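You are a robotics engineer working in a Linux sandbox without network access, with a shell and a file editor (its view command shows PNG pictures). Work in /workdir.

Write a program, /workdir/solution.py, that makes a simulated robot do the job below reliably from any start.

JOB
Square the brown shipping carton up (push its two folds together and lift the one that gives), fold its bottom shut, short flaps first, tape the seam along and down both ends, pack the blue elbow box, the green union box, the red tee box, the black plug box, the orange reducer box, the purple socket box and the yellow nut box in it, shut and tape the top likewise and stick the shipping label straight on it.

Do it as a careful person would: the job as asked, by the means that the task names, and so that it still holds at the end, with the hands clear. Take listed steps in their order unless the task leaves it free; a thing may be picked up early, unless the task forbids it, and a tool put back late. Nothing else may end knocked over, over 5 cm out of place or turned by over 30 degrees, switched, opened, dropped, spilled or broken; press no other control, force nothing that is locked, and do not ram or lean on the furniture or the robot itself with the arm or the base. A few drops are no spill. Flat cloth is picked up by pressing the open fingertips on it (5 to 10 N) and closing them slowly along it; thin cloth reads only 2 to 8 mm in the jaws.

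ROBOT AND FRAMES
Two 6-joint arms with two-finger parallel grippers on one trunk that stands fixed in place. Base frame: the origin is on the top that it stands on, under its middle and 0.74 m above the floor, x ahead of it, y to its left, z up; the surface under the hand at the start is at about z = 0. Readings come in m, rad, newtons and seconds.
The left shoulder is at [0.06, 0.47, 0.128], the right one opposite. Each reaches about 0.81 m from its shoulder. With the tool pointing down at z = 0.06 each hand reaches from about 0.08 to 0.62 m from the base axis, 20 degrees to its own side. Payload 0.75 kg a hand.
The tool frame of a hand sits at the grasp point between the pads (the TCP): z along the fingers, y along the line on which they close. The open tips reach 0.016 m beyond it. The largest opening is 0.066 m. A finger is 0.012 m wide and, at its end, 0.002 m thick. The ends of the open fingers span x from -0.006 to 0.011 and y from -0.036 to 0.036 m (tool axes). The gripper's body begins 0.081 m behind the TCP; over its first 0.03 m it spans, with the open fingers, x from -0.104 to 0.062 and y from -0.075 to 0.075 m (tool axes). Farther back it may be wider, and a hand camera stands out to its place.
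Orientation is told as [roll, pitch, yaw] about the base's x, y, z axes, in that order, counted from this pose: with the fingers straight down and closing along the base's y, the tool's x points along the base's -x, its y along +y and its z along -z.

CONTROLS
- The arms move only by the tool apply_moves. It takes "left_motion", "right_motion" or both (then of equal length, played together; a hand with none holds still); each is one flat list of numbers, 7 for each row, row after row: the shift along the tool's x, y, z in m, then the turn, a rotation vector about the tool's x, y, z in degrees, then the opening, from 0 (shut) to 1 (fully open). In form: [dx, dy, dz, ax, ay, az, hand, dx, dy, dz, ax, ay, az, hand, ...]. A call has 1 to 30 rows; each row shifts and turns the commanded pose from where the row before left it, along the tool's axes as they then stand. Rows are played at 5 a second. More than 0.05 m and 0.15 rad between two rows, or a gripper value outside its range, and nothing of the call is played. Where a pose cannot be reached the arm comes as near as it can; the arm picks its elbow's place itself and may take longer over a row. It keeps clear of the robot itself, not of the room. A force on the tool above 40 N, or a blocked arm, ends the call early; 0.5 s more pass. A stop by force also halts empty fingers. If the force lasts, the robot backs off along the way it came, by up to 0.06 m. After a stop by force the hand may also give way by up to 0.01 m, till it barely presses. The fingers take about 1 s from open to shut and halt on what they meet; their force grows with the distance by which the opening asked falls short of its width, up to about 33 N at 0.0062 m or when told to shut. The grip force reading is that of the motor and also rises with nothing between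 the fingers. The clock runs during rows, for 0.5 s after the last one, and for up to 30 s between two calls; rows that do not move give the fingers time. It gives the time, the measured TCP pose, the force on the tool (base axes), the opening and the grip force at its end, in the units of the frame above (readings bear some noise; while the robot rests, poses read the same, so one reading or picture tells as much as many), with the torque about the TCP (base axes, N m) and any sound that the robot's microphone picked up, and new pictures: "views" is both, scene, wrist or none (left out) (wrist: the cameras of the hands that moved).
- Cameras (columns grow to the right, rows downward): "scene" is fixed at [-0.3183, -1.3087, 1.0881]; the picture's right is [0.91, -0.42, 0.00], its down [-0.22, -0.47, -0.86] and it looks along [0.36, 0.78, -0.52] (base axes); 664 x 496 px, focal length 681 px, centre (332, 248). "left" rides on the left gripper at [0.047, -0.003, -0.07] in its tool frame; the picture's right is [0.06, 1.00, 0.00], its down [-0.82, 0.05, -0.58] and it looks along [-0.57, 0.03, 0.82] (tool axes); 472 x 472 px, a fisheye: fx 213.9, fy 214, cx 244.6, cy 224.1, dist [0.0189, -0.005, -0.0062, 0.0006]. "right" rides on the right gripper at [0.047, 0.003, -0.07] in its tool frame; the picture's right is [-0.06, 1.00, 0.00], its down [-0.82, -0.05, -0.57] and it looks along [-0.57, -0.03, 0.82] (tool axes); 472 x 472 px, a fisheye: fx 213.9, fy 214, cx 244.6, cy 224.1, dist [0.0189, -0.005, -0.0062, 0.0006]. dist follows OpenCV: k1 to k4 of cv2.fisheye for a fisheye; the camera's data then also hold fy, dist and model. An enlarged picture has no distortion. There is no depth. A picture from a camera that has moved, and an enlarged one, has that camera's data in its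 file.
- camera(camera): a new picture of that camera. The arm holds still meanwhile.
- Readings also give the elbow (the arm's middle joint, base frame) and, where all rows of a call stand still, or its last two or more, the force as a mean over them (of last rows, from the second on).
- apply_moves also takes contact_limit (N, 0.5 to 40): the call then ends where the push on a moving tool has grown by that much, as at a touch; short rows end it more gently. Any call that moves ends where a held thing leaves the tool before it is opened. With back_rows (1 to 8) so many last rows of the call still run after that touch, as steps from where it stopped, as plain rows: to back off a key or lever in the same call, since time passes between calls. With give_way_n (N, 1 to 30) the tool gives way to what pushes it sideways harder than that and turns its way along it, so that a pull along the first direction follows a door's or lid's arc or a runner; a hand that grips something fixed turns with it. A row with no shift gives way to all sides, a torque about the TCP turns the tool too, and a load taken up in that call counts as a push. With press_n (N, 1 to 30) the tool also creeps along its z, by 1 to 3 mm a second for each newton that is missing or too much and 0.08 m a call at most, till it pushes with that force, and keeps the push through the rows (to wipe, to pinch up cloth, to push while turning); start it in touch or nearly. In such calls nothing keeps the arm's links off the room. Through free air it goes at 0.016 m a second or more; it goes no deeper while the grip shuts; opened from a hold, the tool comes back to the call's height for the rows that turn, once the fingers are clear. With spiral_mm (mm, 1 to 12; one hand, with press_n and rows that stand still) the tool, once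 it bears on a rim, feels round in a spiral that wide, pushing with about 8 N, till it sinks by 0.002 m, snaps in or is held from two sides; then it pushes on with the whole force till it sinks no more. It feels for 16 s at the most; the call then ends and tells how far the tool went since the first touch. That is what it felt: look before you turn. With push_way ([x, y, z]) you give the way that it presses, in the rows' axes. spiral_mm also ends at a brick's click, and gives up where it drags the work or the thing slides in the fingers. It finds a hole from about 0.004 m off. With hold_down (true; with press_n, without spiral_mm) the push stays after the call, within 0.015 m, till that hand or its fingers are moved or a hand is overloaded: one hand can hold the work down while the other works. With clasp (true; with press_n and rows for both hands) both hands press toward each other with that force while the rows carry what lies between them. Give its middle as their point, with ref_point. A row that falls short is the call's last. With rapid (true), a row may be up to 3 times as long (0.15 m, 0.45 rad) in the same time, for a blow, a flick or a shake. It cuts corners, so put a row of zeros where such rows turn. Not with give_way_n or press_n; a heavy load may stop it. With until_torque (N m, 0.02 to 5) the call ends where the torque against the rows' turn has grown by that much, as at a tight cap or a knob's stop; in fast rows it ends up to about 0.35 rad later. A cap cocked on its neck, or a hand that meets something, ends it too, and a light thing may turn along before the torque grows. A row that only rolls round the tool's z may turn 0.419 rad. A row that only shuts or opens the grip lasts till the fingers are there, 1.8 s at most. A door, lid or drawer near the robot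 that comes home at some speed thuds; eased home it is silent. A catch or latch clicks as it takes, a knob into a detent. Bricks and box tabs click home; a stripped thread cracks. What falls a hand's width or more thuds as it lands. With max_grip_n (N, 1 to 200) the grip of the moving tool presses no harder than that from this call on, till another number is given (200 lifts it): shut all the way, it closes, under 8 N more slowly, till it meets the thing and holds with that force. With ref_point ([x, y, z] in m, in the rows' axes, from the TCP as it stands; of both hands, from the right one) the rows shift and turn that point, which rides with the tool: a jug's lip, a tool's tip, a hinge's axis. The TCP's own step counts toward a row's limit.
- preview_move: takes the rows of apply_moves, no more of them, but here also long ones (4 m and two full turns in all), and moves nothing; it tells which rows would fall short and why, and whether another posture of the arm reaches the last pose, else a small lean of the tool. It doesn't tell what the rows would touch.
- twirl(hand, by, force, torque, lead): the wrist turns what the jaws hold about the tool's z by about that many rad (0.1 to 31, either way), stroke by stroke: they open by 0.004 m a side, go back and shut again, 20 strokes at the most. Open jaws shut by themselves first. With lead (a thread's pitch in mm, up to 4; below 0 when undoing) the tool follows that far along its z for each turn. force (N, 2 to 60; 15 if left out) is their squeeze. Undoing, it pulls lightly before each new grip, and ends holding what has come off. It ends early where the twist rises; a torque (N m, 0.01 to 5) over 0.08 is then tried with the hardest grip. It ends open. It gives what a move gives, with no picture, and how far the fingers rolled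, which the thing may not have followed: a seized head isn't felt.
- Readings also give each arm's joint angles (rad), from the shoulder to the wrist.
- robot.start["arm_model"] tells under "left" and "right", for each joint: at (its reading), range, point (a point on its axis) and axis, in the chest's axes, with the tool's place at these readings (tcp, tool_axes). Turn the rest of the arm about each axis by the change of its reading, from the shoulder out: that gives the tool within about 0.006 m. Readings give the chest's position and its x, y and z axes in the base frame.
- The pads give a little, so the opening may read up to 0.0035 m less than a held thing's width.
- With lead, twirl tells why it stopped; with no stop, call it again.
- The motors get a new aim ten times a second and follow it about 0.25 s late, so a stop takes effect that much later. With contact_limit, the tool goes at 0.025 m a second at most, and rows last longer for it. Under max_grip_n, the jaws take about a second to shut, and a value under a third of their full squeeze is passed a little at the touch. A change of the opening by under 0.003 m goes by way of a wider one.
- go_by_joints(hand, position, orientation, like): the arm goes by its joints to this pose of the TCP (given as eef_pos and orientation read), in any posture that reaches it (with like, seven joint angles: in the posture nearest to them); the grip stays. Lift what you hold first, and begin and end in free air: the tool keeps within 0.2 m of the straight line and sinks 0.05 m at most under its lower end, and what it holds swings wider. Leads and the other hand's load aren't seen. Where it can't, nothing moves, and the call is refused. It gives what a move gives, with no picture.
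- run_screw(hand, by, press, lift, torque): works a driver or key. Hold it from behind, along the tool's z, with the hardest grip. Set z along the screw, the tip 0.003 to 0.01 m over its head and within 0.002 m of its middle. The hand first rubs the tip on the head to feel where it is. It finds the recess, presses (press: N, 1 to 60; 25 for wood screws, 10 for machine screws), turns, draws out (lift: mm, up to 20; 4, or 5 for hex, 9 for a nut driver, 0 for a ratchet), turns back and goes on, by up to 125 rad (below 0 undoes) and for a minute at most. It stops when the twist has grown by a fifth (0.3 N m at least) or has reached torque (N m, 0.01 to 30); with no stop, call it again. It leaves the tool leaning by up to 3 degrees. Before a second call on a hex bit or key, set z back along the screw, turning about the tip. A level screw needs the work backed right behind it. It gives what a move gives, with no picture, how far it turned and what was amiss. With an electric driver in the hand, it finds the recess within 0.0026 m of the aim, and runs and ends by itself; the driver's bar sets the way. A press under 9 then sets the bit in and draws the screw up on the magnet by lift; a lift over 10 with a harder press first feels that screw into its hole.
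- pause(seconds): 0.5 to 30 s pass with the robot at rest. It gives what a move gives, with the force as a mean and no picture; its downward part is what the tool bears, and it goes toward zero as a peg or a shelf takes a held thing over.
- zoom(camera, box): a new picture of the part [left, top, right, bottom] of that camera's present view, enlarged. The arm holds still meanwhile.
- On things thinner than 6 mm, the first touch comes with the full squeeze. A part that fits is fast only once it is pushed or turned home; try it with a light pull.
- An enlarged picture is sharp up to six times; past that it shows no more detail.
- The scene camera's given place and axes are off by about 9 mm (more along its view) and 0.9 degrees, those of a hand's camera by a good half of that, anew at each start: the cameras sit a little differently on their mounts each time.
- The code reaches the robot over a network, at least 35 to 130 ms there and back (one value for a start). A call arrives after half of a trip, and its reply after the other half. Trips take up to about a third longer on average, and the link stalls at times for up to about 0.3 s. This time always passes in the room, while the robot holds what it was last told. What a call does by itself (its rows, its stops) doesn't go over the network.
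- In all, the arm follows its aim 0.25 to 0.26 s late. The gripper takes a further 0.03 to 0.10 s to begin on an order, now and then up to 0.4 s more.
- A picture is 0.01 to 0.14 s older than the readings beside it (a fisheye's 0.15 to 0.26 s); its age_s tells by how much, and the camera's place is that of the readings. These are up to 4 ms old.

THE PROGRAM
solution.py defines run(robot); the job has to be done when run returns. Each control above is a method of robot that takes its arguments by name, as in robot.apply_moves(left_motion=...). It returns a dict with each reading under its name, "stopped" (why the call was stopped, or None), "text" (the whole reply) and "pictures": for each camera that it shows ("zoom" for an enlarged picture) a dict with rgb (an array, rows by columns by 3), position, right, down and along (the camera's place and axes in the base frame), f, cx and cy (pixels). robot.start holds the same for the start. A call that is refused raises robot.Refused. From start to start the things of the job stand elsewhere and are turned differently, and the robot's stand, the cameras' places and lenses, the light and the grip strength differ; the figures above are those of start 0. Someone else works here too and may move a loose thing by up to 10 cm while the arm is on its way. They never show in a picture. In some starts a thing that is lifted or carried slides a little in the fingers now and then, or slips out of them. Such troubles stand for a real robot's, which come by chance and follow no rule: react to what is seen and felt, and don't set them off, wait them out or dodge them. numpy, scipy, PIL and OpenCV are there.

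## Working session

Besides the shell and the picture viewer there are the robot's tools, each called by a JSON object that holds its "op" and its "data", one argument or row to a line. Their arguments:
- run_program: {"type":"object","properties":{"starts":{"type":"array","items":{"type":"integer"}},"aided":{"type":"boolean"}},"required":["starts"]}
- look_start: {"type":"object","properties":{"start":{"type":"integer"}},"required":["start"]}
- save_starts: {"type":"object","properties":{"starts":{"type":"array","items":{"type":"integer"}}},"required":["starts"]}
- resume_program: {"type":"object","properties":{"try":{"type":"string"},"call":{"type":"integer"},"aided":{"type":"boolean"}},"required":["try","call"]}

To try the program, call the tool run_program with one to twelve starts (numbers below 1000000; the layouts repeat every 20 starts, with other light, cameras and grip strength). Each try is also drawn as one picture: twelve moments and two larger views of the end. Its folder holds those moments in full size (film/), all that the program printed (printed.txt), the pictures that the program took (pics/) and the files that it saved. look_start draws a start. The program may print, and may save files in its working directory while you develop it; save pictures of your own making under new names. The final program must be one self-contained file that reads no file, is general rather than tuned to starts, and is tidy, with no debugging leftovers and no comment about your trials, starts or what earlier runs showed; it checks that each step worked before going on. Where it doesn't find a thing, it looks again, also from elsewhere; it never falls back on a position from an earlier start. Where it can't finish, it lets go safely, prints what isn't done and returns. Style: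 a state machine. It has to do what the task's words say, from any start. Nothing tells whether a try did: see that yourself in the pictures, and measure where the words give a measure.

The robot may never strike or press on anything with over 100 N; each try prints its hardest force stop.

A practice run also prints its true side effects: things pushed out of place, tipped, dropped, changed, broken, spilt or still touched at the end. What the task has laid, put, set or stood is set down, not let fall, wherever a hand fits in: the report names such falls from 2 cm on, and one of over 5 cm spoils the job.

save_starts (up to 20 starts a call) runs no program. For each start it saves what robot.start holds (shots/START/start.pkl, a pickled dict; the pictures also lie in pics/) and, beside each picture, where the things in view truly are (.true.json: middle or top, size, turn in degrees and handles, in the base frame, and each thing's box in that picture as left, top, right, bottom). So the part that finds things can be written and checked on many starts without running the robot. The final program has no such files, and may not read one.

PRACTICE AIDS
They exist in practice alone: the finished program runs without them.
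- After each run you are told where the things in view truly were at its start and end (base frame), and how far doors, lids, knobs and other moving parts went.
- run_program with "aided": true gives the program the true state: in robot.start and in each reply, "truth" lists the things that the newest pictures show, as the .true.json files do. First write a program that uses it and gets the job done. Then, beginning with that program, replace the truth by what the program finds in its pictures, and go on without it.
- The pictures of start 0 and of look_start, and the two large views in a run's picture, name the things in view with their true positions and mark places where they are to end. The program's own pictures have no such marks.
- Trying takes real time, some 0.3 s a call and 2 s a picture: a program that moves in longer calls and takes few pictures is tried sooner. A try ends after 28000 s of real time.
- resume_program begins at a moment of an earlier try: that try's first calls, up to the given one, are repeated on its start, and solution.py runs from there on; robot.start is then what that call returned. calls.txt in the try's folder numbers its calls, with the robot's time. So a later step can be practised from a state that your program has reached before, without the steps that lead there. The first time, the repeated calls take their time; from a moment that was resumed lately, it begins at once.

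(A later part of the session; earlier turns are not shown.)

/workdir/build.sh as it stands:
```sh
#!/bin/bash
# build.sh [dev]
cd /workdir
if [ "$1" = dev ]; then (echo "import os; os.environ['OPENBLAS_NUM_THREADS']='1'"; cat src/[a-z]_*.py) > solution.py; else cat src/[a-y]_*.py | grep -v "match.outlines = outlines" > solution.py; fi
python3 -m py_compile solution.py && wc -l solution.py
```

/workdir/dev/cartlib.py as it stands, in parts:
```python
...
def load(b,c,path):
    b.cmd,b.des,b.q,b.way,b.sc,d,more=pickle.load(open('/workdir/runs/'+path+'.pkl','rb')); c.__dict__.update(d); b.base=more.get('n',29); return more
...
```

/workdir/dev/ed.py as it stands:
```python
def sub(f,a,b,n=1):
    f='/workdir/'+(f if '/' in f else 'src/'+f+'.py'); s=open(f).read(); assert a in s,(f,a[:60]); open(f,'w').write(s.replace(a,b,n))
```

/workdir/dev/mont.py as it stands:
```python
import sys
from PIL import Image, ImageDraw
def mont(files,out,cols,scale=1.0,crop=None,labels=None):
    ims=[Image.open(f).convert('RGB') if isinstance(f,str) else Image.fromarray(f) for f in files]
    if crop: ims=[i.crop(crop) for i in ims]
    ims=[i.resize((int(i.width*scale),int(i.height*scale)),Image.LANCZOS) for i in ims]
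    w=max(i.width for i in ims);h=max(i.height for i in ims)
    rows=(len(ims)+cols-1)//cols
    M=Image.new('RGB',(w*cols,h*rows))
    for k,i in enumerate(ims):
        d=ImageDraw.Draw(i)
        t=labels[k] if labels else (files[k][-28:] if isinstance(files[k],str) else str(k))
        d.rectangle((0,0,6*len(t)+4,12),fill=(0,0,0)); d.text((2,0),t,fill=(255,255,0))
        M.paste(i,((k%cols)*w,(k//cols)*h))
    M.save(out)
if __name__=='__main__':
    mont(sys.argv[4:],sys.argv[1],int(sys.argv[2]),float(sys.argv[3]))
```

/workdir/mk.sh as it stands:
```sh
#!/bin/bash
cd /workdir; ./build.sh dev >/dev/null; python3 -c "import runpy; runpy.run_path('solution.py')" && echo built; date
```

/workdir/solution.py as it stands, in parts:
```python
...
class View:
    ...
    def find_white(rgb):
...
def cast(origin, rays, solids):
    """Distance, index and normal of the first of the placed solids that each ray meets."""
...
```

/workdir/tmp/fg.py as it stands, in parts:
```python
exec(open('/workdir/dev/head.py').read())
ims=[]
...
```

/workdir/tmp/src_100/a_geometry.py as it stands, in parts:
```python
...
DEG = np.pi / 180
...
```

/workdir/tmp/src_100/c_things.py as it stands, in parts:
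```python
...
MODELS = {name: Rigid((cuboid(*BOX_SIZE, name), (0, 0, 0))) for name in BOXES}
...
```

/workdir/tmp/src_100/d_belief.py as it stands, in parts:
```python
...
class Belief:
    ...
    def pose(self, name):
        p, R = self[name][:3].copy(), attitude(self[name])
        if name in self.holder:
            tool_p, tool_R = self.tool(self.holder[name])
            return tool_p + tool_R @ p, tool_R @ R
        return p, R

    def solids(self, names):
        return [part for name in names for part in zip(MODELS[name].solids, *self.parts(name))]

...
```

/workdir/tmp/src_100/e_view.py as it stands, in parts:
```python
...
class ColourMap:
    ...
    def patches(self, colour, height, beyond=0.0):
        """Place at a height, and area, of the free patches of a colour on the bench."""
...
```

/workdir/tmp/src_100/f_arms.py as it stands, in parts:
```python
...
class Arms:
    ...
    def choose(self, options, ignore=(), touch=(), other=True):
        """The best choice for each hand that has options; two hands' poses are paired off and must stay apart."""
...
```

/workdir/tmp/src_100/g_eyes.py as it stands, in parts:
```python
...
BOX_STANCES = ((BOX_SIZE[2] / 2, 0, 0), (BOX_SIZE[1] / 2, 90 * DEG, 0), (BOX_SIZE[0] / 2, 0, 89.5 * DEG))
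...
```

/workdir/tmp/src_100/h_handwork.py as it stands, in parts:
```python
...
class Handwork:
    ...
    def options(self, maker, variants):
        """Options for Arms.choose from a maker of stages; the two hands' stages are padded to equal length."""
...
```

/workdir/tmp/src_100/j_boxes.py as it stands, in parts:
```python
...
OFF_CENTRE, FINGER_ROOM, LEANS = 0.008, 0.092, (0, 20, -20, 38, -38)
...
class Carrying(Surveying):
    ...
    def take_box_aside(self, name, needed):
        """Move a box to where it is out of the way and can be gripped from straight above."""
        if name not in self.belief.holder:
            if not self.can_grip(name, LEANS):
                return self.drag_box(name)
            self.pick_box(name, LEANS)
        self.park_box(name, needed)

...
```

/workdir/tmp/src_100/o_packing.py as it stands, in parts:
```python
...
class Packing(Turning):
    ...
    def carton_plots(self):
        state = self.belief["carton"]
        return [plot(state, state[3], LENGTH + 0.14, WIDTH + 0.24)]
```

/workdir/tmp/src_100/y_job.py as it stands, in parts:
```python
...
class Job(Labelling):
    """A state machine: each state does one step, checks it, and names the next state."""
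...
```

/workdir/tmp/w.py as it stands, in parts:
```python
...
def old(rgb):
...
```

```bash
cd /workdir; grep -n "blu\|=====" runs/103_start138/log.txt | tail -70 | cut -c1-200; cat src/o_packing.py | head -90; grep -n "def patches" -A22 src/e_view.py; sed -n '/def inspect/,/def options/p' src/h_handwork.py; sed -n '/def prepare/,/^    def [a-oq-z]/p' src/h_handwork.py
```

```text
1:#0 t0 ===== survey cpu 0 pics 0 real 0
28:#27 t60    found blue [588 381  18] [66.  0.  0.]
36:#43 t102 look r 0.1s car 82/87 blu 5/8 gre 3/8 bla 7/13 yel 9/14 
43:#49 t110 ===== make_room cpu 6 pics 19 real 213
70:#76 t147 look l 0.1s car 43/45 blu 6/9 
116:#131 t219 ===== square cpu 18 pics 51 real 409
148:#169 t323 ===== stand_up cpu 22 pics 62 real 588
160:#186 t359 ===== fold cpu 23 pics 67 real 639
169:#198 t380 ===== fold cpu 24 pics 73 real 673
196:#228 t436 ===== fold cpu 34 pics 85 real 768
225:#262 t492 ===== fold cpu 42 pics 97 real 866
236:#276 t539 ===== fold cpu 45 pics 103 real 937
237:#276 t539 ===== take_gun cpu 45 pics 103 real 937
249:#291 t569 ===== tape cpu 46 pics 107 real 979
278:#315 t627 ===== return_gun cpu 49 pics 112 real 1089
289:#327 t650 ===== leave_gun cpu 51 pics 118 real 1132
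290:#327 t650 ===== check_tape cpu 51 pics 118 real 1132
296:#332 t656 ===== turn_over cpu 52 pics 121 real 1142
322:#361 t717 ===== turn_over cpu 58 pics 133 real 1243
323:#361 t717 ===== splay cpu 58 pics 133 real 1243
332:#374 t746 ===== pack cpu 59 pics 139 real 1287
334:#378 t751    found blue [603 380  18] [68.  0. -0.]
335:#378 t751 look ls 0.5s car 98/110 blu 32/72 
336:#380 t751 look ls 0.4s car 100/108 UNSURE ['blue']
338:#383 t757 look ls 0.4s car 21/28 UNSURE ['blue']
340:#386 t760 look ls 0.3s car 22/29 UNSURE ['blue']
354:#415 t799 look ls 0.3s car 45/52 UNSURE ['blue']
368:#443 t838 look ls 0.4s car 22/29 UNSURE ['blue']
381:#468 t874 TROUBLE inspect:1860 < prepare:1924 < pick_box:2147 < pack_box:3252 < do_pack:3520 :: the blue is not to be seen
382:#468 t874 ===== recover cpu 65 pics 190 real 1504
384:#469 t876 ===== pack cpu 65 pics 190 real 1506
386:#473 t878 look lrs 0.2s car 423/469 UNSURE ['blue']
388:#476 t882 look ls 0.4s car 12/19 UNSURE ['blue']
390:#479 t885    found blue [687 344  18] [162.  -0.  -0.]
391:#479 t885 look ls 0.4s car 12/19 blu 10/15 
392:#479 t885 ===== pack cpu 66 pics 197 real 1526
394:#479 t885 ===== recover cpu 67 pics 197 real 1526
395:#479 t885 ===== pack cpu 67 pics 197 real 1526
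399:#483 t889 ===== recover cpu 67 pics 200 real 1534
400:#483 t889 ===== pack cpu 67 pics 200 real 1534
404:#487 t891 ===== recover cpu 67 pics 203 real 1540
405:#487 t891 ===== pack cpu 67 pics 203 real 1540
409:#491 t893 ===== recover cpu 68 pics 206 real 1546
410:#491 t893 ===== pack cpu 68 pics 206 real 1546
414:#495 t895 ===== recover cpu 69 pics 209 real 1552
415:#495 t895 ===== give_up cpu 69 pics 209 real 1552
# ---------------------------------------------------------------- packing

SLOTS = [(s, w) for w in (-0.033, 0.033) for s in (0.028, -0.028)]


class Packing(Turning):
    def in_carton(self, name):
        return name not in (*self.belief.holder, *self.eyes.unsure) and self.eyes.over_carton(self.belief.pose(name)[0])

    def level_at(self, s, w):
        """The height of what lies in the carton under a box that is set down here."""
        site = self.site("left")
        points = site.point(s, w, 0) * FLAT + rim(0.03, 0.046, 1.0, 3) @ site.R.T
        solids = self.belief.solids(self.packed)
        felt = CARTON_FLOOR + BOX_SIZE[2] * (self.jams[s, w] > 1)
        return max([felt] + [1 - cast(point, -Z[None], solids)[0][0] for point in points if solids])

    def packing(self, hand, name, slot, floor, lean, nod, righted):
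        """Boxes go in across the seam, with the hand's camera over the nearer long wall. The hand may lean
        along the seam, to pass between the short flaps, and nod, to keep its camera off the long one."""
        site, (s, w) = self.site("left"), slot
        down = frame(-Z, np.sign(w) * site.R[:, 0])
        held = down @ attitude(self.belief[name])
        _, narrow, level = stance(held)
        level = turn(2, wrap(azimuth_of(site.R[:, 0]) - azimuth_of(level[:, narrow]), 180) * DEG) @ level
        spot = site.point(s, w, 0) * FLAT
        R = rot(site.R @ [nod * np.sign(w), -lean, 0] * DEG) @ rot(righted * rotvec(level @ held.T)) @ held
        place = self.holding(name, spot + (floor + np.abs(R[2]) @ BOX_SIZE / 2 + 0.003) * Z, R)
        opened = min(FULL_OPENING, self.arms.width(hand) + 0.012)
        outward = cross(unit((spot - SHOULDER[hand]) * FLAT), Z) * DEG
        hover = Pose(site.middle * FLAT + 0.235 * Z, rot((26 - lean / 2) * outward) @ place.R, 0.0)
        above = Pose(place.p * FLAT + 0.145 * Z, rot((8 - lean / 4) * outward) @ place.R, 0.0)
        near = [Pose(place.p * FLAT + max(z, place.p[2] + 0.02) * Z, place.R, 0.0) for z in (0.105, 0.06)]
        return {"hover": [hover], "above": [above, *near], "down": [place], "open": [place._replace(opening=opened)] * 2,
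                "leave": [pose._replace(opening=opened) for pose in (near[0], above, hover)]}

    @staticmethod
    def packings(name, slots, floors, rightings=(1, 0.5, 0)):
        return {"left": [(20 * (floor - min(floors)) + 0.02 * k + np.hypot(lean, nod) / 45 + 0.5 * (1 - righted),
                          name, slot, floor, lean, nod, righted)
                         for k, (slot, floor) in enumerate(zip(slots, floors)) if floor < min(floors) + 0.02
                         for lean in ((0, 5, 10, 15) if slot[0] > 0 else (-8, -4, 0, 4))
                         for nod in (0, 3, 6) for righted in rightings]}

    def ease_of_packing(self):
        """The planner's score for the least handy slot, with a box held squarely."""
        belief = self.belief
        belief.absent.update(BOXES[1:])
        belief[BOXES[0]][:], belief.holder[BOXES[0]] = [OFF_CENTRE / 2, 0, BOX_SIZE[2] / 2 - 0.002, 0, np.pi, 0], "left"
        return min(self.score(self.packing, self.packings(BOXES[0], [slot], [CARTON_FLOOR], [1]), touch=["carton"])
                   for slot in SLOTS)

    def pack_box(self, name):
        belief = self.belief
        if name not in belief.holder:
            if name in self.eyes.unsure:
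                return self.inspect(name, ["left"])
            if not self.can_grip(name):
                return self.take_box_aside(name, self.carton_plots())
            self.pick_box(name)
        belief.loosen(name, IN_HAND * [1, 0.2, 1, 0.3, 0.3, 3])
        variants = self.packings(name, SLOTS, [self.level_at(*slot) for slot in SLOTS])
        script = self.prepare("carton", self.packing, variants, touch=["carton", *self.packed])
        script.run("above", step=0.02, slack=0.02)
        slot, floor = script.variants["left"][1:3]
        try:
            script.run("down", step=0.012, slack=0.02)
        except Trouble:
            self.jams[slot] += self.arms.held_back("left")[2] > 0.02
            raise
        self.set_free(name, floor)
        set_down = belief[name].copy()
        script.run("open", "leave", step=0.025)
        view = self.eyes.look("left")
        if self.eyes.study([view]).confirms(name) or self.eyes.glimpses(name, view):
            self.eyes.unsure.discard(name)
        else:
            self.inspect(name, ["left"], pitch=80)
        if self.in_carton(name) and norm(belief[name][:3] - set_down[:3]) > 0.025:  # taken for one of its neighbours
            belief.set(name, set_down, SET_DOWN)

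    def carton_plots(self):
        state = self.belief["carton"]
        return [plot(state, state[3], LENGTH + 0.14, WIDTH + 0.24)]


358:    def patches(self, colour, height, beyond=0.0):
359-        """Place at a height, and area, of the free patches of a colour on the bench."""
360-        mask = (self.view.sample(self.grid, self[colour]) > 0.2) & self.free
361-        _, _, stats, centres = cv2.connectedComponentsWithStats(mask.astype(np.uint8))
362-        rays = self.view.rays(centres[1:] * self.CELL + 1.5)
363-        reach = (height - self.view.p[2]) / np.minimum(rays[:, 2], -1e-3)
364-        areas = stats[1:, cv2.CC_STAT_AREA] * (self.CELL * reach / self.view.focal[0]) ** 2
365-        return [(p, area) for p, area in zip(self.view.p + reach[:, None] * rays, areas)
366-                if -0.05 < p[0] < 0.68 + beyond and abs(p[1]) < 0.62 + beyond]
367-
368-    def scores(self, state, shifts, turns):
369-        """Mean support for the thing at a state moved by each turn and shift, and the area that this rests on."""
370-        view = self.view
371-        solids = list(zip(MODELS[self.name].solids, *view.belief.parts(self.name, state)))
372-        depth, index, _ = cast(view.p, self.rays, solids)
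373-        colours = np.array([part[0].colour.replace("print", self.name) for part in solids] + [""])[index]
374-        seen = np.flatnonzero((depth < self.depth) & ~np.isin(colours, ("", "paper")))
375-        total = np.zeros((len(turns), len(shifts)))
376-        if not len(seen):
377-            return total, 0.0
378-        area = ((self.CELL * depth[seen] / view.focal[0]) ** 2).sum()
379-        seen = seen[np.linspace(0, len(seen) - 1, min(len(seen), 220)).astype(int)]
380-        local = view.p + depth[seen, None] * self.rays[seen] - state[:3]
    def inspect(self, name, hands=HANDS, guesses=(), pitch=45):
        """Step back and look a thing over; if it does not show, look from elsewhere."""
        for attempt in range(4):
            target = self.belief.pose(name)[0]
            self.face(target + 0.3 * target[2] * Z, hands, attempt, pitch=pitch)
            match = self.glance(name, hands, guesses)
            if match.confirms(name):
                return match
            self.eyes.tumbled.add(name)
            if name != "carton" and attempt and self.search(name):
                return self.glance(name, hands)
        raise Trouble(f"the {name} is not to be seen")

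    def search(self, name):
        """Look the whole bench over for a thing."""
        spots = [np.array([x, y, 0.0]) for y in (0.38, 0.15, -0.2, -0.42) for x in (0.08, 0.25, 0.48)]
        usual = self.belief.pose(name)[0] if name in self.belief else np.array([0.3, 0.35 if name in BOXES else -0.3, 0])
        if self.seen(name, "scene"):
            return True
        for spot in sorted(spots, key=lambda spot: norm(spot - usual)):
            hand = "left" if spot[1] > 0 else "right"
            hand = OTHER[hand] if self.belief.held_by(hand) else hand
            try:
                self.face(spot, [hand], pitch=60)
            except Trouble:
                continue
            if self.seen(name, hand):
                return True
        return False

    def seen(self, name, camera):
        views = [self.eyes.look(camera)]
        return self.eyes.seek(name, views) and self.eyes.study(views).confirms(name)

    def options(self, maker, variants):
    def prepare(self, name, maker, variants, ignore=(), touch=None):
        """Choose how the hands work on a thing, go to the first poses, and aim anew after a last look.

        The maker gives a hand's stages for a variant; variants lists (cost, *variant) for each hand.
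        """
        for _ in range(4):
            choices = self.arms.choose(self.options(maker, variants), ignore, touch or [name], other=False)
            self.go(choices)
            if self.glance(name, list(variants)).doubts(name):
                self.glance(name, list(variants))
            if name in self.eyes.unsure and name not in self.belief.holder:
                self.inspect(name, list(variants))
                continue
            script = self.script(maker, {h: choice.option[2] for h, choice in choices.items()})
            if all(steps_between(choice.option[1][0], script.stages[h]["hover"][0], 0.02, 8 * DEG) == 1
                   for h, choice in choices.items()):
                return script
        raise Trouble(f"the {name} does not stay in one place")

    def withdraw(self, hand, distance=0.07):
```

```bash
cd /workdir; cat > tmp/p175.py <<'E'
import sys; sys.path.insert(0,'dev')
from ed import sub
sub('e_view','''        pixels = rgb[::4, ::4].reshape(-1, 3)
        top = pixels.max(axis=1)
        lit = pixels[(top > 0.47 * np.percentile(top, 97)) & (top < 252)]
        if len(lit) < 50:
            return np.full(3, 200, np.float32)
        tint = np.ptp(lit, axis=1) / lit.max(axis=1)
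        plain = lit[tint <= max(0.24, np.percentile(tint, 40))]
        level = plain.sum(axis=1)
        return np.median(plain[level >= np.percentile(level, 40)], axis=0)
''','''        """The colour of the bench. Where that is burnt out, its shaded parts tell the cast."""
        pixels = rgb[::4, ::4].reshape(-1, 3) + 1e-3
        lit = pixels[pixels.max(axis=1) > 0.47 * np.percentile(pixels.max(axis=1), 97)]
        glare, unburnt = plain_colour(lit), lit[lit.max(axis=1) < 252]
        if len(unburnt) >= 50 and plain_colour(unburnt).sum() > 0.8 * glare.sum():
            return plain_colour(unburnt)
        shaded = unburnt[tint(unburnt / glare) < 0.21]
        if len(shaded) < 20:
            return glare
        shade = np.median(shaded[shaded.sum(axis=1) >= np.percentile(shaded.sum(axis=1), 70)], axis=0)
        return shade * max(1.0, 0.92 * glare.min() / shade.min())
''')
sub('e_view','''class View:
''','''def tint(pixels):
    return np.ptp(pixels, axis=1) / pixels.max(axis=1)


def plain_colour(pixels):
    """The usual colour of the brighter among the least tinted pixels."""
    plain = pixels[tint(pixels) <= max(0.24, np.percentile(tint(pixels), 40))]
    level = plain.sum(axis=1)
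    return np.median(plain[level >= np.percentile(level, 40)], axis=0)


class View:
''')
E
python3 tmp/p175.py; ./build.sh; cat > tmp/w2.py <<'E'
exec(open('tmp/w.py').read().split("fs=")[0])
import runpy
S=runpy.run_path('solution.py')
fs=sorted(glob.glob('runs/10[13]_*/pics/000_*.png')+glob.glob('runs/09[5-9]_*/pics/000_*.png')+glob.glob('shots/*/pics/000_*.png'))
for f in fs:
    rgb=np.asarray(Image.open(f).convert('RGB')).astype(np.float32)
    o,n=old(rgb),S['View'].find_white(rgb)
    if np.abs(o-n).max()>1.5: print(f,o,n,n.dtype)
w=S['View'].find_white(np.asarray(Image.open('runs/103_start133/pics/000_scene.png').convert('RGB')).astype(np.float32))
rgb=np.asarray(Image.open('runs/103_start133/pics/005_zoom.png').convert('RGB')).astype(np.float32)/w
print(rgb.dtype)
for c in ('card','blue','green','red','orange','purple','yellow'): print(c,S['likeness'](rgb,c).sum())
E
python3 tmp/w2.py; ls runs/103_start138/looks | grep -E "^(37|38|47)" | tr '\n' ' '; python3 dev/mont.py tmp/m1.png 3 0.9 runs/103_start138/looks/{378_l,378_s,380_l,383_l,479_l,479_s}.jpg; sed -n 328,345p runs/103_start138/log.txt | cut -c1-200; sed -n 388,398p runs/103_start138/log.txt | cut -c1-200
```

```text
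3666 solution.py
runs/103_start133/pics/000_scene.png [167. 163. 149.] [196.88094 231.88179 269.0702 ] float32
float32
card 43311.86
blue 399.66272
green 523.2156
red 2465.5042
orange 1412.5632
purple 485.55652
yellow 213.10692
373.pkl 373_l.jpg 373_r.jpg 373_s.jpg 378.pkl 378_l.jpg 378_s.jpg 380.pkl 380_l.jpg 380_s.jpg 383.pkl 383_l.jpg 383_s.jpg 386.pkl 386_l.jpg 386_s.jpg 473.pkl 473_l.jpg 473_r.jpg 473_s.jpg 476.pkl 476_l.jpg 476_s.jpg 479.pkl 479_l.jpg 479_s.jpg #368 t728    bend  l[-2 -4  6] w0 r[-1  1  4] w0 
#370 t742    leave  l[1 1 1] w0 r[-1 -2  1] w0 
#373 t742 look lrs 0.2s car 337/364 red 5/10 
#373 t742       carton [320 -14  53] [-47   0   0] sk93 up[-51  -2 -50   1] | TRUE None yawNone tiltNone aNone 
#374 t746 ===== pack cpu 59 pics 139 real 1287
#374 t746   go l 0.16 [-1, 0, 0.07] q[-0.2  0.7  1.  -0.   1.5  1.8]
#378 t751    found blue [603 380  18] [68.  0. -0.]
#378 t751 look ls 0.5s car 98/110 blu 32/72 
#380 t751 look ls 0.4s car 100/108 UNSURE ['blue']
#380 t751   go l 0.96  q[-0.2 -0.1  1.9  0.   0.8 -0. ]
#383 t757 look ls 0.4s car 21/28 UNSURE ['blue']
#383 t757   go l 0.98  q[-0.5  0.   1.7  0.4  1.1 -1. ]
#386 t760 look ls 0.3s car 22/29 UNSURE ['blue']
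#387 t760   go l 0.98  q[-0.2 -0.2  1.9  0.   1.2 -0. ]
#389 t763   go l 0.99  q[-0.7  0.1  1.5  0.   1.2 -0. ]
#391 t765   go l 0.88  q[-0.5 -0.6  2.1 -0.   1.6 -0. ]
#393 t767   go l 0.99  q[-1.  -0.4  2.1  0.   1.2 -0. ]
#395 t770   go l 0.57  q[ 0.4 -0.5  2.3 -0.2  1.8  2.7]
#476 t882 look ls 0.4s car 12/19 UNSURE ['blue']
#476 t882   go l 0.98  q[-0.5  0.   1.7  0.4  1.1 -1. ]
#479 t885    found blue [687 344  18] [162.  -0.  -0.]
#479 t885 look ls 0.4s car 12/19 blu 10/15 
#479 t885 ===== pack cpu 66 pics 197 real 1526
#479 t885 TROUBLE choose:1281 < prepare:1919 < drag_box:2124 < take_box_aside:2139 < pack_box:3251 < do_pack:3520 :: the left arm has no way to do this
#479 t885 ===== recover cpu 67 pics 197 real 1526
#479 t885 ===== pack cpu 67 pics 197 real 1526
#479 t885   go l 0.98  q[-1.1 -0.1  1.8  0.   1.  -0. ] r 1.00  q[ 1.1 -0.2  1.9 -0.   1.   0. ]
#483 t889 look lrs 0.2s car 441/481 gun 3/8 
#483 t889 TROUBLE choose:1281 < prepare:1919 < drag_box:2124 < take_box_aside:2139 < pack_box:3251 < do_pack:3520 :: the left arm has no way to do this
```

View /workdir/tmp/m1.png

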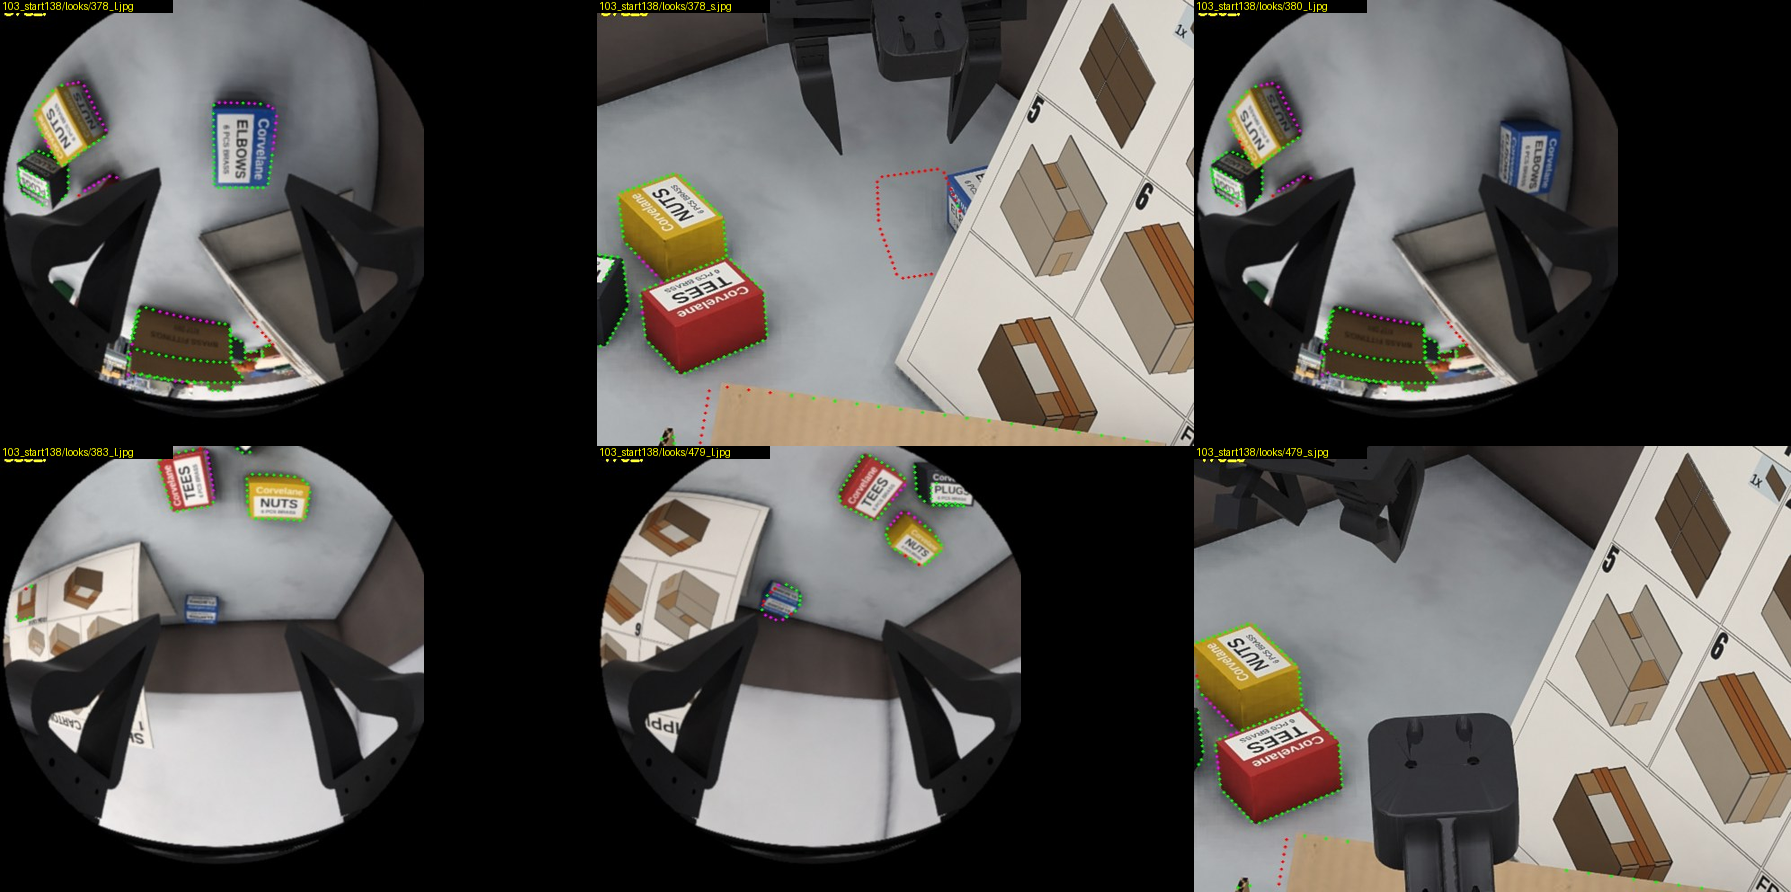

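```bash
cd /workdir; grep -n "walls" src/[a-y]*.py; cat dev/head.py | head -60; grep -n "ck_" -B3 -A12 src/z_dev.py | head -80; sed -n 1,200p dev/mock2.py | grep -n "def \|MSEED\|environ" ; grep -n "leaflet" src/c_things.py src/f_arms.py
```

```text
src/c_things.py:77:    """Four hinged walls and eight flaps.
src/c_things.py:79:    The state goes on with the angle between the front and the end walls, and the folds of the
src/c_things.py:86:        walls = [cuboid(span, CARD, 2 * h, "card") for span, h in zip([LENGTH, WIDTH] * 2, self.hinges)]
src/c_things.py:88:        self.solids = walls + flaps + flaps
src/f_arms.py:59:        self.walls, self.guard, self.has_gun = arms.walls, arms.guard, belief.held_by(hand) == "gun"
src/f_arms.py:88:                 ((self.walls - centres[..., :2]).min(axis=2) - radii).min(axis=1),
src/f_arms.py:166:        self.walls, self.guard, self.keep_out = np.array([0.665, 0.585]), 0.115, []
src/f_arms.py:433:                self.walls[1] -= 0.01
src/i_survey.py:33:            self.arms.walls[1] = np.median(feet) - 0.002
src/k_squaring.py:198:        """Push the folds together, lift the one that gives, and bend the walls past square so that they stay."""
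src/l_flaps.py:8:JAMMED = 0.015  # a short flap that holds a hand back by more has met the walls of a skewed carton
src/l_flaps.py:88:        """Fold both short flaps down once; that makes them supple and squares the walls."""
src/m_tape.py:48:        arms.walls[0] = max(arms.walls[0], (p + GUN_CORNERS @ G.T)[:, 0].max() + 0.03)
src/n_turning.py:10:        """The open fingertips press on both end walls and carry the carton to a place, rolling it over on the way."""
import sys,os,glob,json,pickle
os.environ['OPENBLAS_NUM_THREADS']='1'
for _f in sorted(glob.glob('/workdir/src/[a-z]_*.py')): exec(compile(open(_f).read(),_f,'exec'))
def replay(run,n):
    """belief, views, truth of a saved look"""
    bd,vs,a,k,(tum,uns,dou,sto,flo),truth=pickle.load(open(f'/workdir/runs/{run}/looks/{n:03d}.pkl','rb'))
    b=Belief(); b.__dict__.update(bd); views=[View(unpack(p),c,b,balls,w) for c,p,balls,w in vs]
    e=Eyes.__new__(Eyes); e.belief=b; e.sealed=False; e.tumbled,e.unsure,e.doubts,e.stowed,e.floors=tum,uns,dou,sto,flo; return e,views,truth,k
def looks(run): return sorted(int(os.path.basename(f)[:3]) for f in glob.glob(f'/workdir/runs/{run}/looks/*.pkl'))
def sheet(ims,cols,path='/workdir/tmp/m1.png'):
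    h=max(i.shape[0] for i in ims); w=max(i.shape[1] for i in ims); out=np.zeros((h*((len(ims)+cols-1)//cols),w*cols,3),'u1')
    for k,i in enumerate(ims): out[k//cols*h:k//cols*h+i.shape[0],k%cols*w:k%cols*w+i.shape[1]]=i
    cv2.imwrite(path,out[...,::-1])
def crop(v,P,r=0.07,n=160,text=''):
    u=v.pixels(np.array(P,float)); s=v.focal[0]*r/norm(P-v.p); g=np.stack(np.meshgrid(np.linspace(-s,s,n),np.linspace(-s,s,n)),-1)+u
    im=np.ascontiguousarray(np.clip(v.sample(g)*205,0,255).astype('u1')); cv2.putText(im,text,(2,12),0,0.45,(255,255,0),1); return im
152-def checkpoint(job):
153-    own = lambda o: {k: v for k, v in o.__dict__.items() if k not in ('robot', 'belief', 'arms', 'eyes', 'whole', 'keep_out')}
154-    whole = {c: (v.packed, v.white) for c, v in job.eyes.whole.items()}
155:    pickle.dump((D.spy.n, D.spy.t, own(job), own(job.arms), own(job.eyes), job.belief.__dict__, whole), open('ck_%03d_%s.pkl' % (D.spy.n, job.state), 'wb'))
156-
157-
158-def migrate(job):
159-    job.__dict__.setdefault('edge_hop', 0.011)
160-    b = job.belief
161-    if len(b['label']) == 6: del b.slot['label']; b.set('label', np.zeros(9), np.zeros(9)); b.absent.add('label')
162-    job.open_steps = [s + ' straight and flat' * (s == 'stick the label on') for s in job.open_steps]
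163-    if job.eyes.sealed: b['carton'][7:11] = 89.5 * DEG; job.eyes.doubts = []
164-
165-
166-def unpack(p): return dict(p, rgb=cv2.imdecode(p['rgb'], 1))
167-
--
175-        wrap_method(Eyes, 'seek', lambda e, r, c, n, v: r and say('   found', n, mm(e.belief[n][:3]), (e.belief[n][3:6] / DEG).round()))
176-        wrap_method(Arms, 'follow', after_follow)
177-        wrap_method(Labelling, 'label_faults', lambda j, r, *a: say('   label', np.round(r, 4), j.belief['label'], D.spy.truth.get('shipping label')))
178:        wrap_method(Taping, 'pick_gun', lambda j, *a: say('   grasp', j.arms.reply.get('right_grasp_force')))
179-        wrap_method(Taping, 'tape_cover', lambda j, r, *a: say('   cover', np.round(r, 2)))
180-        wrap_method(Handwork, 'go', before=lambda j, ch: say('  go', ' '.join('%s %.2f %s q%s' % (h[0], c.score, str([np.round(x, 2).tolist() if isinstance(x, (float, np.ndarray)) else (as_state(*x[-1]) * [1e3, 1e3, 1e3, 57.3, 57.3, 57.3]).astype(int).tolist() if j.state == 'right_gun' and isinstance(x, list) else x for x in c.option[2]]) if len(c.option) > 2 else '', c.start.round(1)) for h, c in ch.items())))
181-        wrap_method(Job, 'after', before=lambda j, t: say('TROUBLE', ' < '.join('%s:%d' % (f.name, f.lineno) for f in traceback.extract_tb(__import__('sys').exc_info()[2])[::-1] if f.name not in ('g', 'step')), '::', __import__('sys').exc_info()[1]))
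182-        wrap_method(Surveying, 'find_side_wall', lambda j, *a: say('   wall', j.arms.walls))
183-        wrap_method(Turning, 'choose_place', lambda j, r, c, jobs, up, *a: say('   place', jobs, r, [float(round(j.ease(x, r, up), 2)) for x in jobs], '%.1fs' % (time.process_time() - c)), lambda *a: time.process_time())
184-        wrap_method(Squaring, 'flat_place', lambda j, r, c: say('   flat place', place_of(j.belief['carton']), r))
185-        Script.run = script_run; Job.step = job_step
186-        exec(open('/workdir/dev/extra.py').read(), globals())
187-    resumed = robot.start.get('time_s', 1) > 0
188-    if resumed:
189-        spy.n, spy.t, j, a, e, b, whole = pickle.load(open('/workdir/tmp/resume_%d.pkl' % D.start, 'rb')); spy.start = a['reply']
190-    D.job = job = Job(spy)
--
195-            if c != 'scene': v.in_tool = CAMERA_AXES[c]
196-        job.state = D.cfg.get('state', job.state)
197-    try: job.run()
198:    except Exception as x: say('CRASH', repr(x)[:200], ' < '.join('%s:%s:%d' % (os.path.basename(f.filename)[:3], f.name, f.lineno) for f in traceback.extract_tb(x.__traceback__)[::-1])); print('CRASH', repr(x)[:200])
199-    say('END cpu %.0f pics %d real %.0f' % (time.process_time(), spy.pics, time.time() - D.t0), dict(job.failures))
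3:    os.makedirs(f'/workdir/tmp/mock/s{os.environ.get("MSEED",0)}/start{n}',exist_ok=True); os.chdir(f'/workdir/tmp/mock/s{os.environ.get("MSEED",0)}/start{n}'); t=time.process_time()
src/c_things.py:160:MODELS["leaflet"] = Rigid((cuboid(0.1, 0.42, 0.302, "", False), (0.05, 0, 0.156)),
src/c_things.py:171:THINGS = ("carton", "gun", "feeder", "leaflet", *BOXES, "label", "bare feeder")
```

```bash
cd /workdir; cat dev/mock2.py; sed -n '/^class Room/,/^class [A-QS-Z]/p' src/f_arms.py | head -70
```

```text
exec(open("/workdir/dev/mocklib.py").read())
for n in map(int,sys.argv[1:]):
    os.makedirs(f'/workdir/tmp/mock/s{os.environ.get("MSEED",0)}/start{n}',exist_ok=True); os.chdir(f'/workdir/tmp/mock/s{os.environ.get("MSEED",0)}/start{n}'); t=time.process_time()
    r=Mock(n); print('--',n,end=' '); run(r); print('t%.0f cpu%.0f pics%d calls%d'%(r.t,time.process_time()-t,D.spy.pics,D.spy.n),dict(D.job.failures),flush=True)
class Room:
    """What one arm has to keep clear of."""

    def __init__(self, arms, hand, ignore=(), touch=(), other=True):
        """Things, or (thing, part) pairs, can be ignored; those to touch concern all but the fingers and their load."""
        belief, self.hand = arms.belief, hand
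        self.opening = max(arms.opening[hand], arms.width(hand))
        self.carried, self.base = arms.carried(hand), belief.base(hand)
        solids, self.touched = ARM_BASE[hand] + ARM_BASE[OTHER[hand]] + POLE + arms.keep_out, []
        for name in belief.things():
            if name not in belief.holder and name not in ignore:
                own = [solid for i, solid in enumerate(belief.solids([name])) if (name, i) not in ignore]
                self.touched += range(len(solids), len(solids) + len(own)) if name in touch else []
                solids = solids + own
        self.halves = np.array([solid.half for solid, _, _ in solids])
        self.axes = np.hstack([R for _, R, _ in solids])
        self.origins = np.concatenate([p @ R for _, R, p in solids])
        self.walls, self.guard, self.has_gun = arms.walls, arms.guard, belief.held_by(hand) == "gun"
        self.other = arms.balls(OTHER[hand])[None] if other else None

    def balls(self, q, opening=None):
        balls = arm_balls(self.hand, q, self.opening if opening is None else opening, self.carried)
        balls[..., :3] = balls[..., :3] @ self.base[0].T + self.base[1]
        return balls

    def guard_gaps(self, balls):
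        """The robot will not bring a hand into a cylinder round its own shoulder."""
        balls = balls[:, UPPER_BALLS:LOAD.start]
        away = balls[..., :3] - SHOULDER[self.hand]
        outside = np.stack([np.linalg.norm(away[..., :2], axis=2) - self.guard, away[..., 2]], axis=2)
        return (distance_outside(outside) - balls[..., 3]).min(axis=1)

    def gaps(self, q, opening=None, on_bench=False):
        """The least free space round the arm in each of an array of true postures."""
        balls = self.balls(q, opening)
        centres, radii = balls[..., :3], balls[..., 3]
        outside = np.abs(centres @ self.axes - self.origins).reshape(*radii.shape, -1, 3) - self.halves
        gaps = distance_outside(outside) - radii[..., None]
        gaps[:, :UPPER_BALLS, :len(ARM_BASE[self.hand])] = 1
        gaps[:, :, :2 * len(ARM_BASE[self.hand]) + len(POLE)] -= 0.008
        gaps[:, LOAD] -= GUN_SAG * (self.has_gun and not on_bench)
        gaps[:, FINGERS, self.touched] = gaps[:, LOAD, self.touched] = 1
        above = centres[..., 2] - radii
        if on_bench:
            above[:, FINGERS] = above[:, LOAD] = 1
        least = [gaps.min(axis=(1, 2)), above.min(axis=1),
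                 ((self.walls - centres[..., :2]).min(axis=2) - radii).min(axis=1),
                 ball_gaps(balls[:, :ARM_BALLS - 2], balls[:, ARM_BALLS:]), self.guard_gaps(balls)]
        if self.has_gun and not on_bench:
            nose, flatness = gun_slopes(centres[:, LOAD])
            least.append(0.022 + 0.15 * (GUN_FLATNESS - 0.14 * ramp(nose, 0.05, 0.5) - flatness))
        if self.other is not None:
            least.append(ball_gaps(balls, self.other))
        return np.min(least, axis=0)

    def hazard(self, path):
        """The gun is best carried by a short way, low over the bench, and hanging: held nose up it can topple in the pads."""
        load = self.balls(np.vstack([joint_leg(a, b, 0.1) for a, b in zip(path, path[1:])]))[:, LOAD, :3]
        (_, y, z), (nose, flatness) = load.mean(axis=1).T, gun_slopes(load)
        return (1 + 4 * z + 4 * ramp(y, -0.48, -0.62) + ramp(nose, -0.3, 0.4) * (1 + 10 * ramp(flatness, 0.2, 0.5))).sum()

    def route(self, start, goal, rng):
        paths = []
        while len(paths) < (10 if self.has_gun else 1) and paths.count(None) < 3:
            paths.append(self.any_route(start, goal, rng))
        return min(filter(None, paths), key=self.hazard, default=None) if self.has_gun else paths[0]

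    def any_route(self, start, goal, rng):
        """Corners of a clear path in joint space (a two-sided random tree, then shortened), or None."""
        end_gaps = self.gaps(np.array([start, goal]))
```

```bash
cd /workdir; cat > tmp/p176.py <<'E'
import sys; sys.path.insert(0,'dev')
from ed import sub
sub('g_eyes','''            stances = BOX_STANCES if name in self.tumbled else BOX_STANCES[:1]
''','''            stances = BOX_STANCES if name in self.tumbled else BOX_STANCES[:1]
            beyond = 0.1 * (name in self.belief and (self.belief.pose(name)[0][:2] > (0.55, 0.5)).any())
''')
sub('g_eyes','colours.patches(name, floor + 0.022)','colours.patches(name, floor + 0.022, beyond)')
sub('j_boxes','''    def can_grip(self, name, leans=(0,), least=0.004):
''','''    def admit_box(self, name):
        """The walls stand at least as far off as a box that is seen on the bench."""
        p, R = self.belief.pose(name)
        self.arms.walls = np.maximum(self.arms.walls, (p + MODELS[name].solids[0].corners @ R.T)[:, :2].max(axis=0))

    def can_grip(self, name, leans=(0,), least=0.004):
''')
sub('j_boxes','''        if name not in self.belief.holder:
            if not self.can_grip(name, LEANS):''','''        if name not in self.belief.holder:
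            self.admit_box(name)
            if not self.can_grip(name, LEANS):''')
E
python3 tmp/p176.py; sed -n 187,197p src/z_dev.py; ls runs/103_start138/ck_4*; cat > tmp/t176.py <<'E'
exec(open('/workdir/dev/head.py').read())
import time
n,t,j,a,e,b,whole=pickle.load(open('runs/103_start138/ck_479_pack.pkl','rb'))
class R:
    start=a['reply']; Refused=KeyError
job=Job(R()); job.__dict__.update(j); job.arms.__dict__.update(a); job.eyes.__dict__.update(e); job.belief.__dict__.update(b)
print(job.belief['blue'],job.belief['leaflet'],job.arms.walls)
class Stop(Exception): pass
def prep(name,maker,variants,**k):
    ch=job.arms.choose(job.options(maker,variants),(),[name],other=False)
    print('  ',ch['left'].score,ch['left'].option[2]); raise Stop
job.prepare=prep
for xy,yaw in (((.687,.344),162),((.687,.344),72),((.66,.40),72),((.70,.45),100),((.65,.33),10),((.71,.36),90)):
    job.belief['blue'][:2]=xy; job.belief['blue'][3]=yaw*DEG; job.arms.walls=a['walls'].copy(); t=time.time()
    try: job.take_box_aside('blue',job.carton_plots())
    except (Stop,Trouble) as x: print(xy,yaw,repr(x),job.arms.walls,time.time()-t)
E
python3 tmp/t176.py
```

```text
    resumed = robot.start.get('time_s', 1) > 0
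    if resumed:
        spy.n, spy.t, j, a, e, b, whole = pickle.load(open('/workdir/tmp/resume_%d.pkl' % D.start, 'rb')); spy.start = a['reply']
    D.job = job = Job(spy)
    if resumed:
        job.__dict__.update(j); job.arms.__dict__.update(a); job.eyes.__dict__.update(e); job.belief.__dict__.update(b); migrate(job); job.failures.clear(); job.rounds = collections.Counter(); job.eyes.__dict__.setdefault('sealed', False); job.eyes.stowed = job.packed
        for c, (p, w) in whole.items():
            v = job.eyes.whole[c] = View(unpack(p), c, job.belief, np.zeros((0, 4)), w); v.packed = p
            if c != 'scene': v.in_tool = CAMERA_AXES[c]
        job.state = D.cfg.get('state', job.state)
    try: job.run()
runs/103_start138/ck_468_recover.pkl
runs/103_start138/ck_469_pack.pkl
runs/103_start138/ck_479_pack.pkl
runs/103_start138/ck_479_recover.pkl
runs/103_start138/ck_483_pack.pkl
runs/103_start138/ck_483_recover.pkl
runs/103_start138/ck_487_pack.pkl
runs/103_start138/ck_487_recover.pkl
runs/103_start138/ck_491_pack.pkl
runs/103_start138/ck_491_recover.pkl
runs/103_start138/ck_495_give_up.pkl
runs/103_start138/ck_495_recover.pkl
runs/103_start138/ck_497_done.pkl
[ 0.688  0.345  0.018  2.789 -0.    -0.   ] [ 0.513  0.072  0.    -0.025 -0.     0.529] [0.665 0.632]
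   -0.8379566427020347 [1, 38, 0.066]
(0.687, 0.344) 162 Stop() [0.722 0.632] 0.01616835594177246
   0.38588452536149265 ['blue', array([-0.115,  0.096, -0.   ]), 0, 330, 42]
(0.687, 0.344) 72 Stop() [0.716 0.632] 0.11305356025695801
   0.6883871137258831 ['blue', array([-0.103, -0.038, -0.   ]), 1, 0, 55]
(0.66, 0.4) 72 Stop() [0.689 0.632] 0.08457779884338379
   0.21606130737944018 ['blue', array([-0.141,  0.051, -0.   ]), 0, 30, 42]
(0.7, 0.45) 100 Stop() [0.726 0.632] 0.1126563549041748
   0.6233972878242767 ['blue', array([-0.103,  0.038, -0.   ]), 1, 330, 55]
(0.65, 0.33) 10 Stop() [0.683 0.632] 0.10671734809875488
   -0.07543016968948485 ['blue', array([-0.141,  0.051, -0.   ]), 0, 330, 42]
(0.71, 0.36) 90 Stop() [0.731 0.632] 0.1012887954711914
```

```bash
cd /workdir; echo '{"truth":1,"snap":["tear"],"stop":[],"jolt":1,"seed":1,"cap":2950}' > tmp/cfg.json; ./mk.sh; (MSEED=1 python3 dev/mock2.py 2 & MSEED=2 python3 dev/mock2.py 18; wait) 2>&1 | tail -12 | cut -c1-200; ./build.sh; python3 dev/lint.py; python3 -c "import runpy; print('run' in runpy.run_path('solution.py'))"; grep -c "open(\|pickle\|truth" solution.py; grep -n "open(\|pickle\|truth" solution.py; cp solution.py tmp/solution_101.py; rm -rf tmp/src_101; cp -r src tmp/src_101; head -20 solution.py
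```

```text
built
-- 2 The carton is packed, sealed and labelled.
t982 cpu24 pics196 calls365 {}
-- 18 The carton is packed, sealed and labelled.
t951 cpu38 pics192 calls355 {}
3673 solution.py
once: ['__contains__']
lines>120: 68 >130: 0 max 130
True
1
3543:    def do_reopen(self):
"""Set up, tape, pack, close and label a shipping carton with two arms.

The job is a state machine (class Job). It rests on three layers:
  Belief and Eyes  keep one Gaussian estimate of the things, the cameras' mounts and the
                   arms' reading errors, and refine it by fitting model edges to pictures;
  Arms             moves the true fingertips, and plans joint paths round all that is known;
  the skills       each do one piece of handwork and are checked by looking afterwards.
Lengths are in metres; angles in the skills are in degrees, elsewhere in radians.
"""
import collections
import contextlib
import functools
import itertools

import cv2
import numpy as np

cv2.setNumThreads(1)

DEG = np.pi / 180
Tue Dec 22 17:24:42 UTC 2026
```

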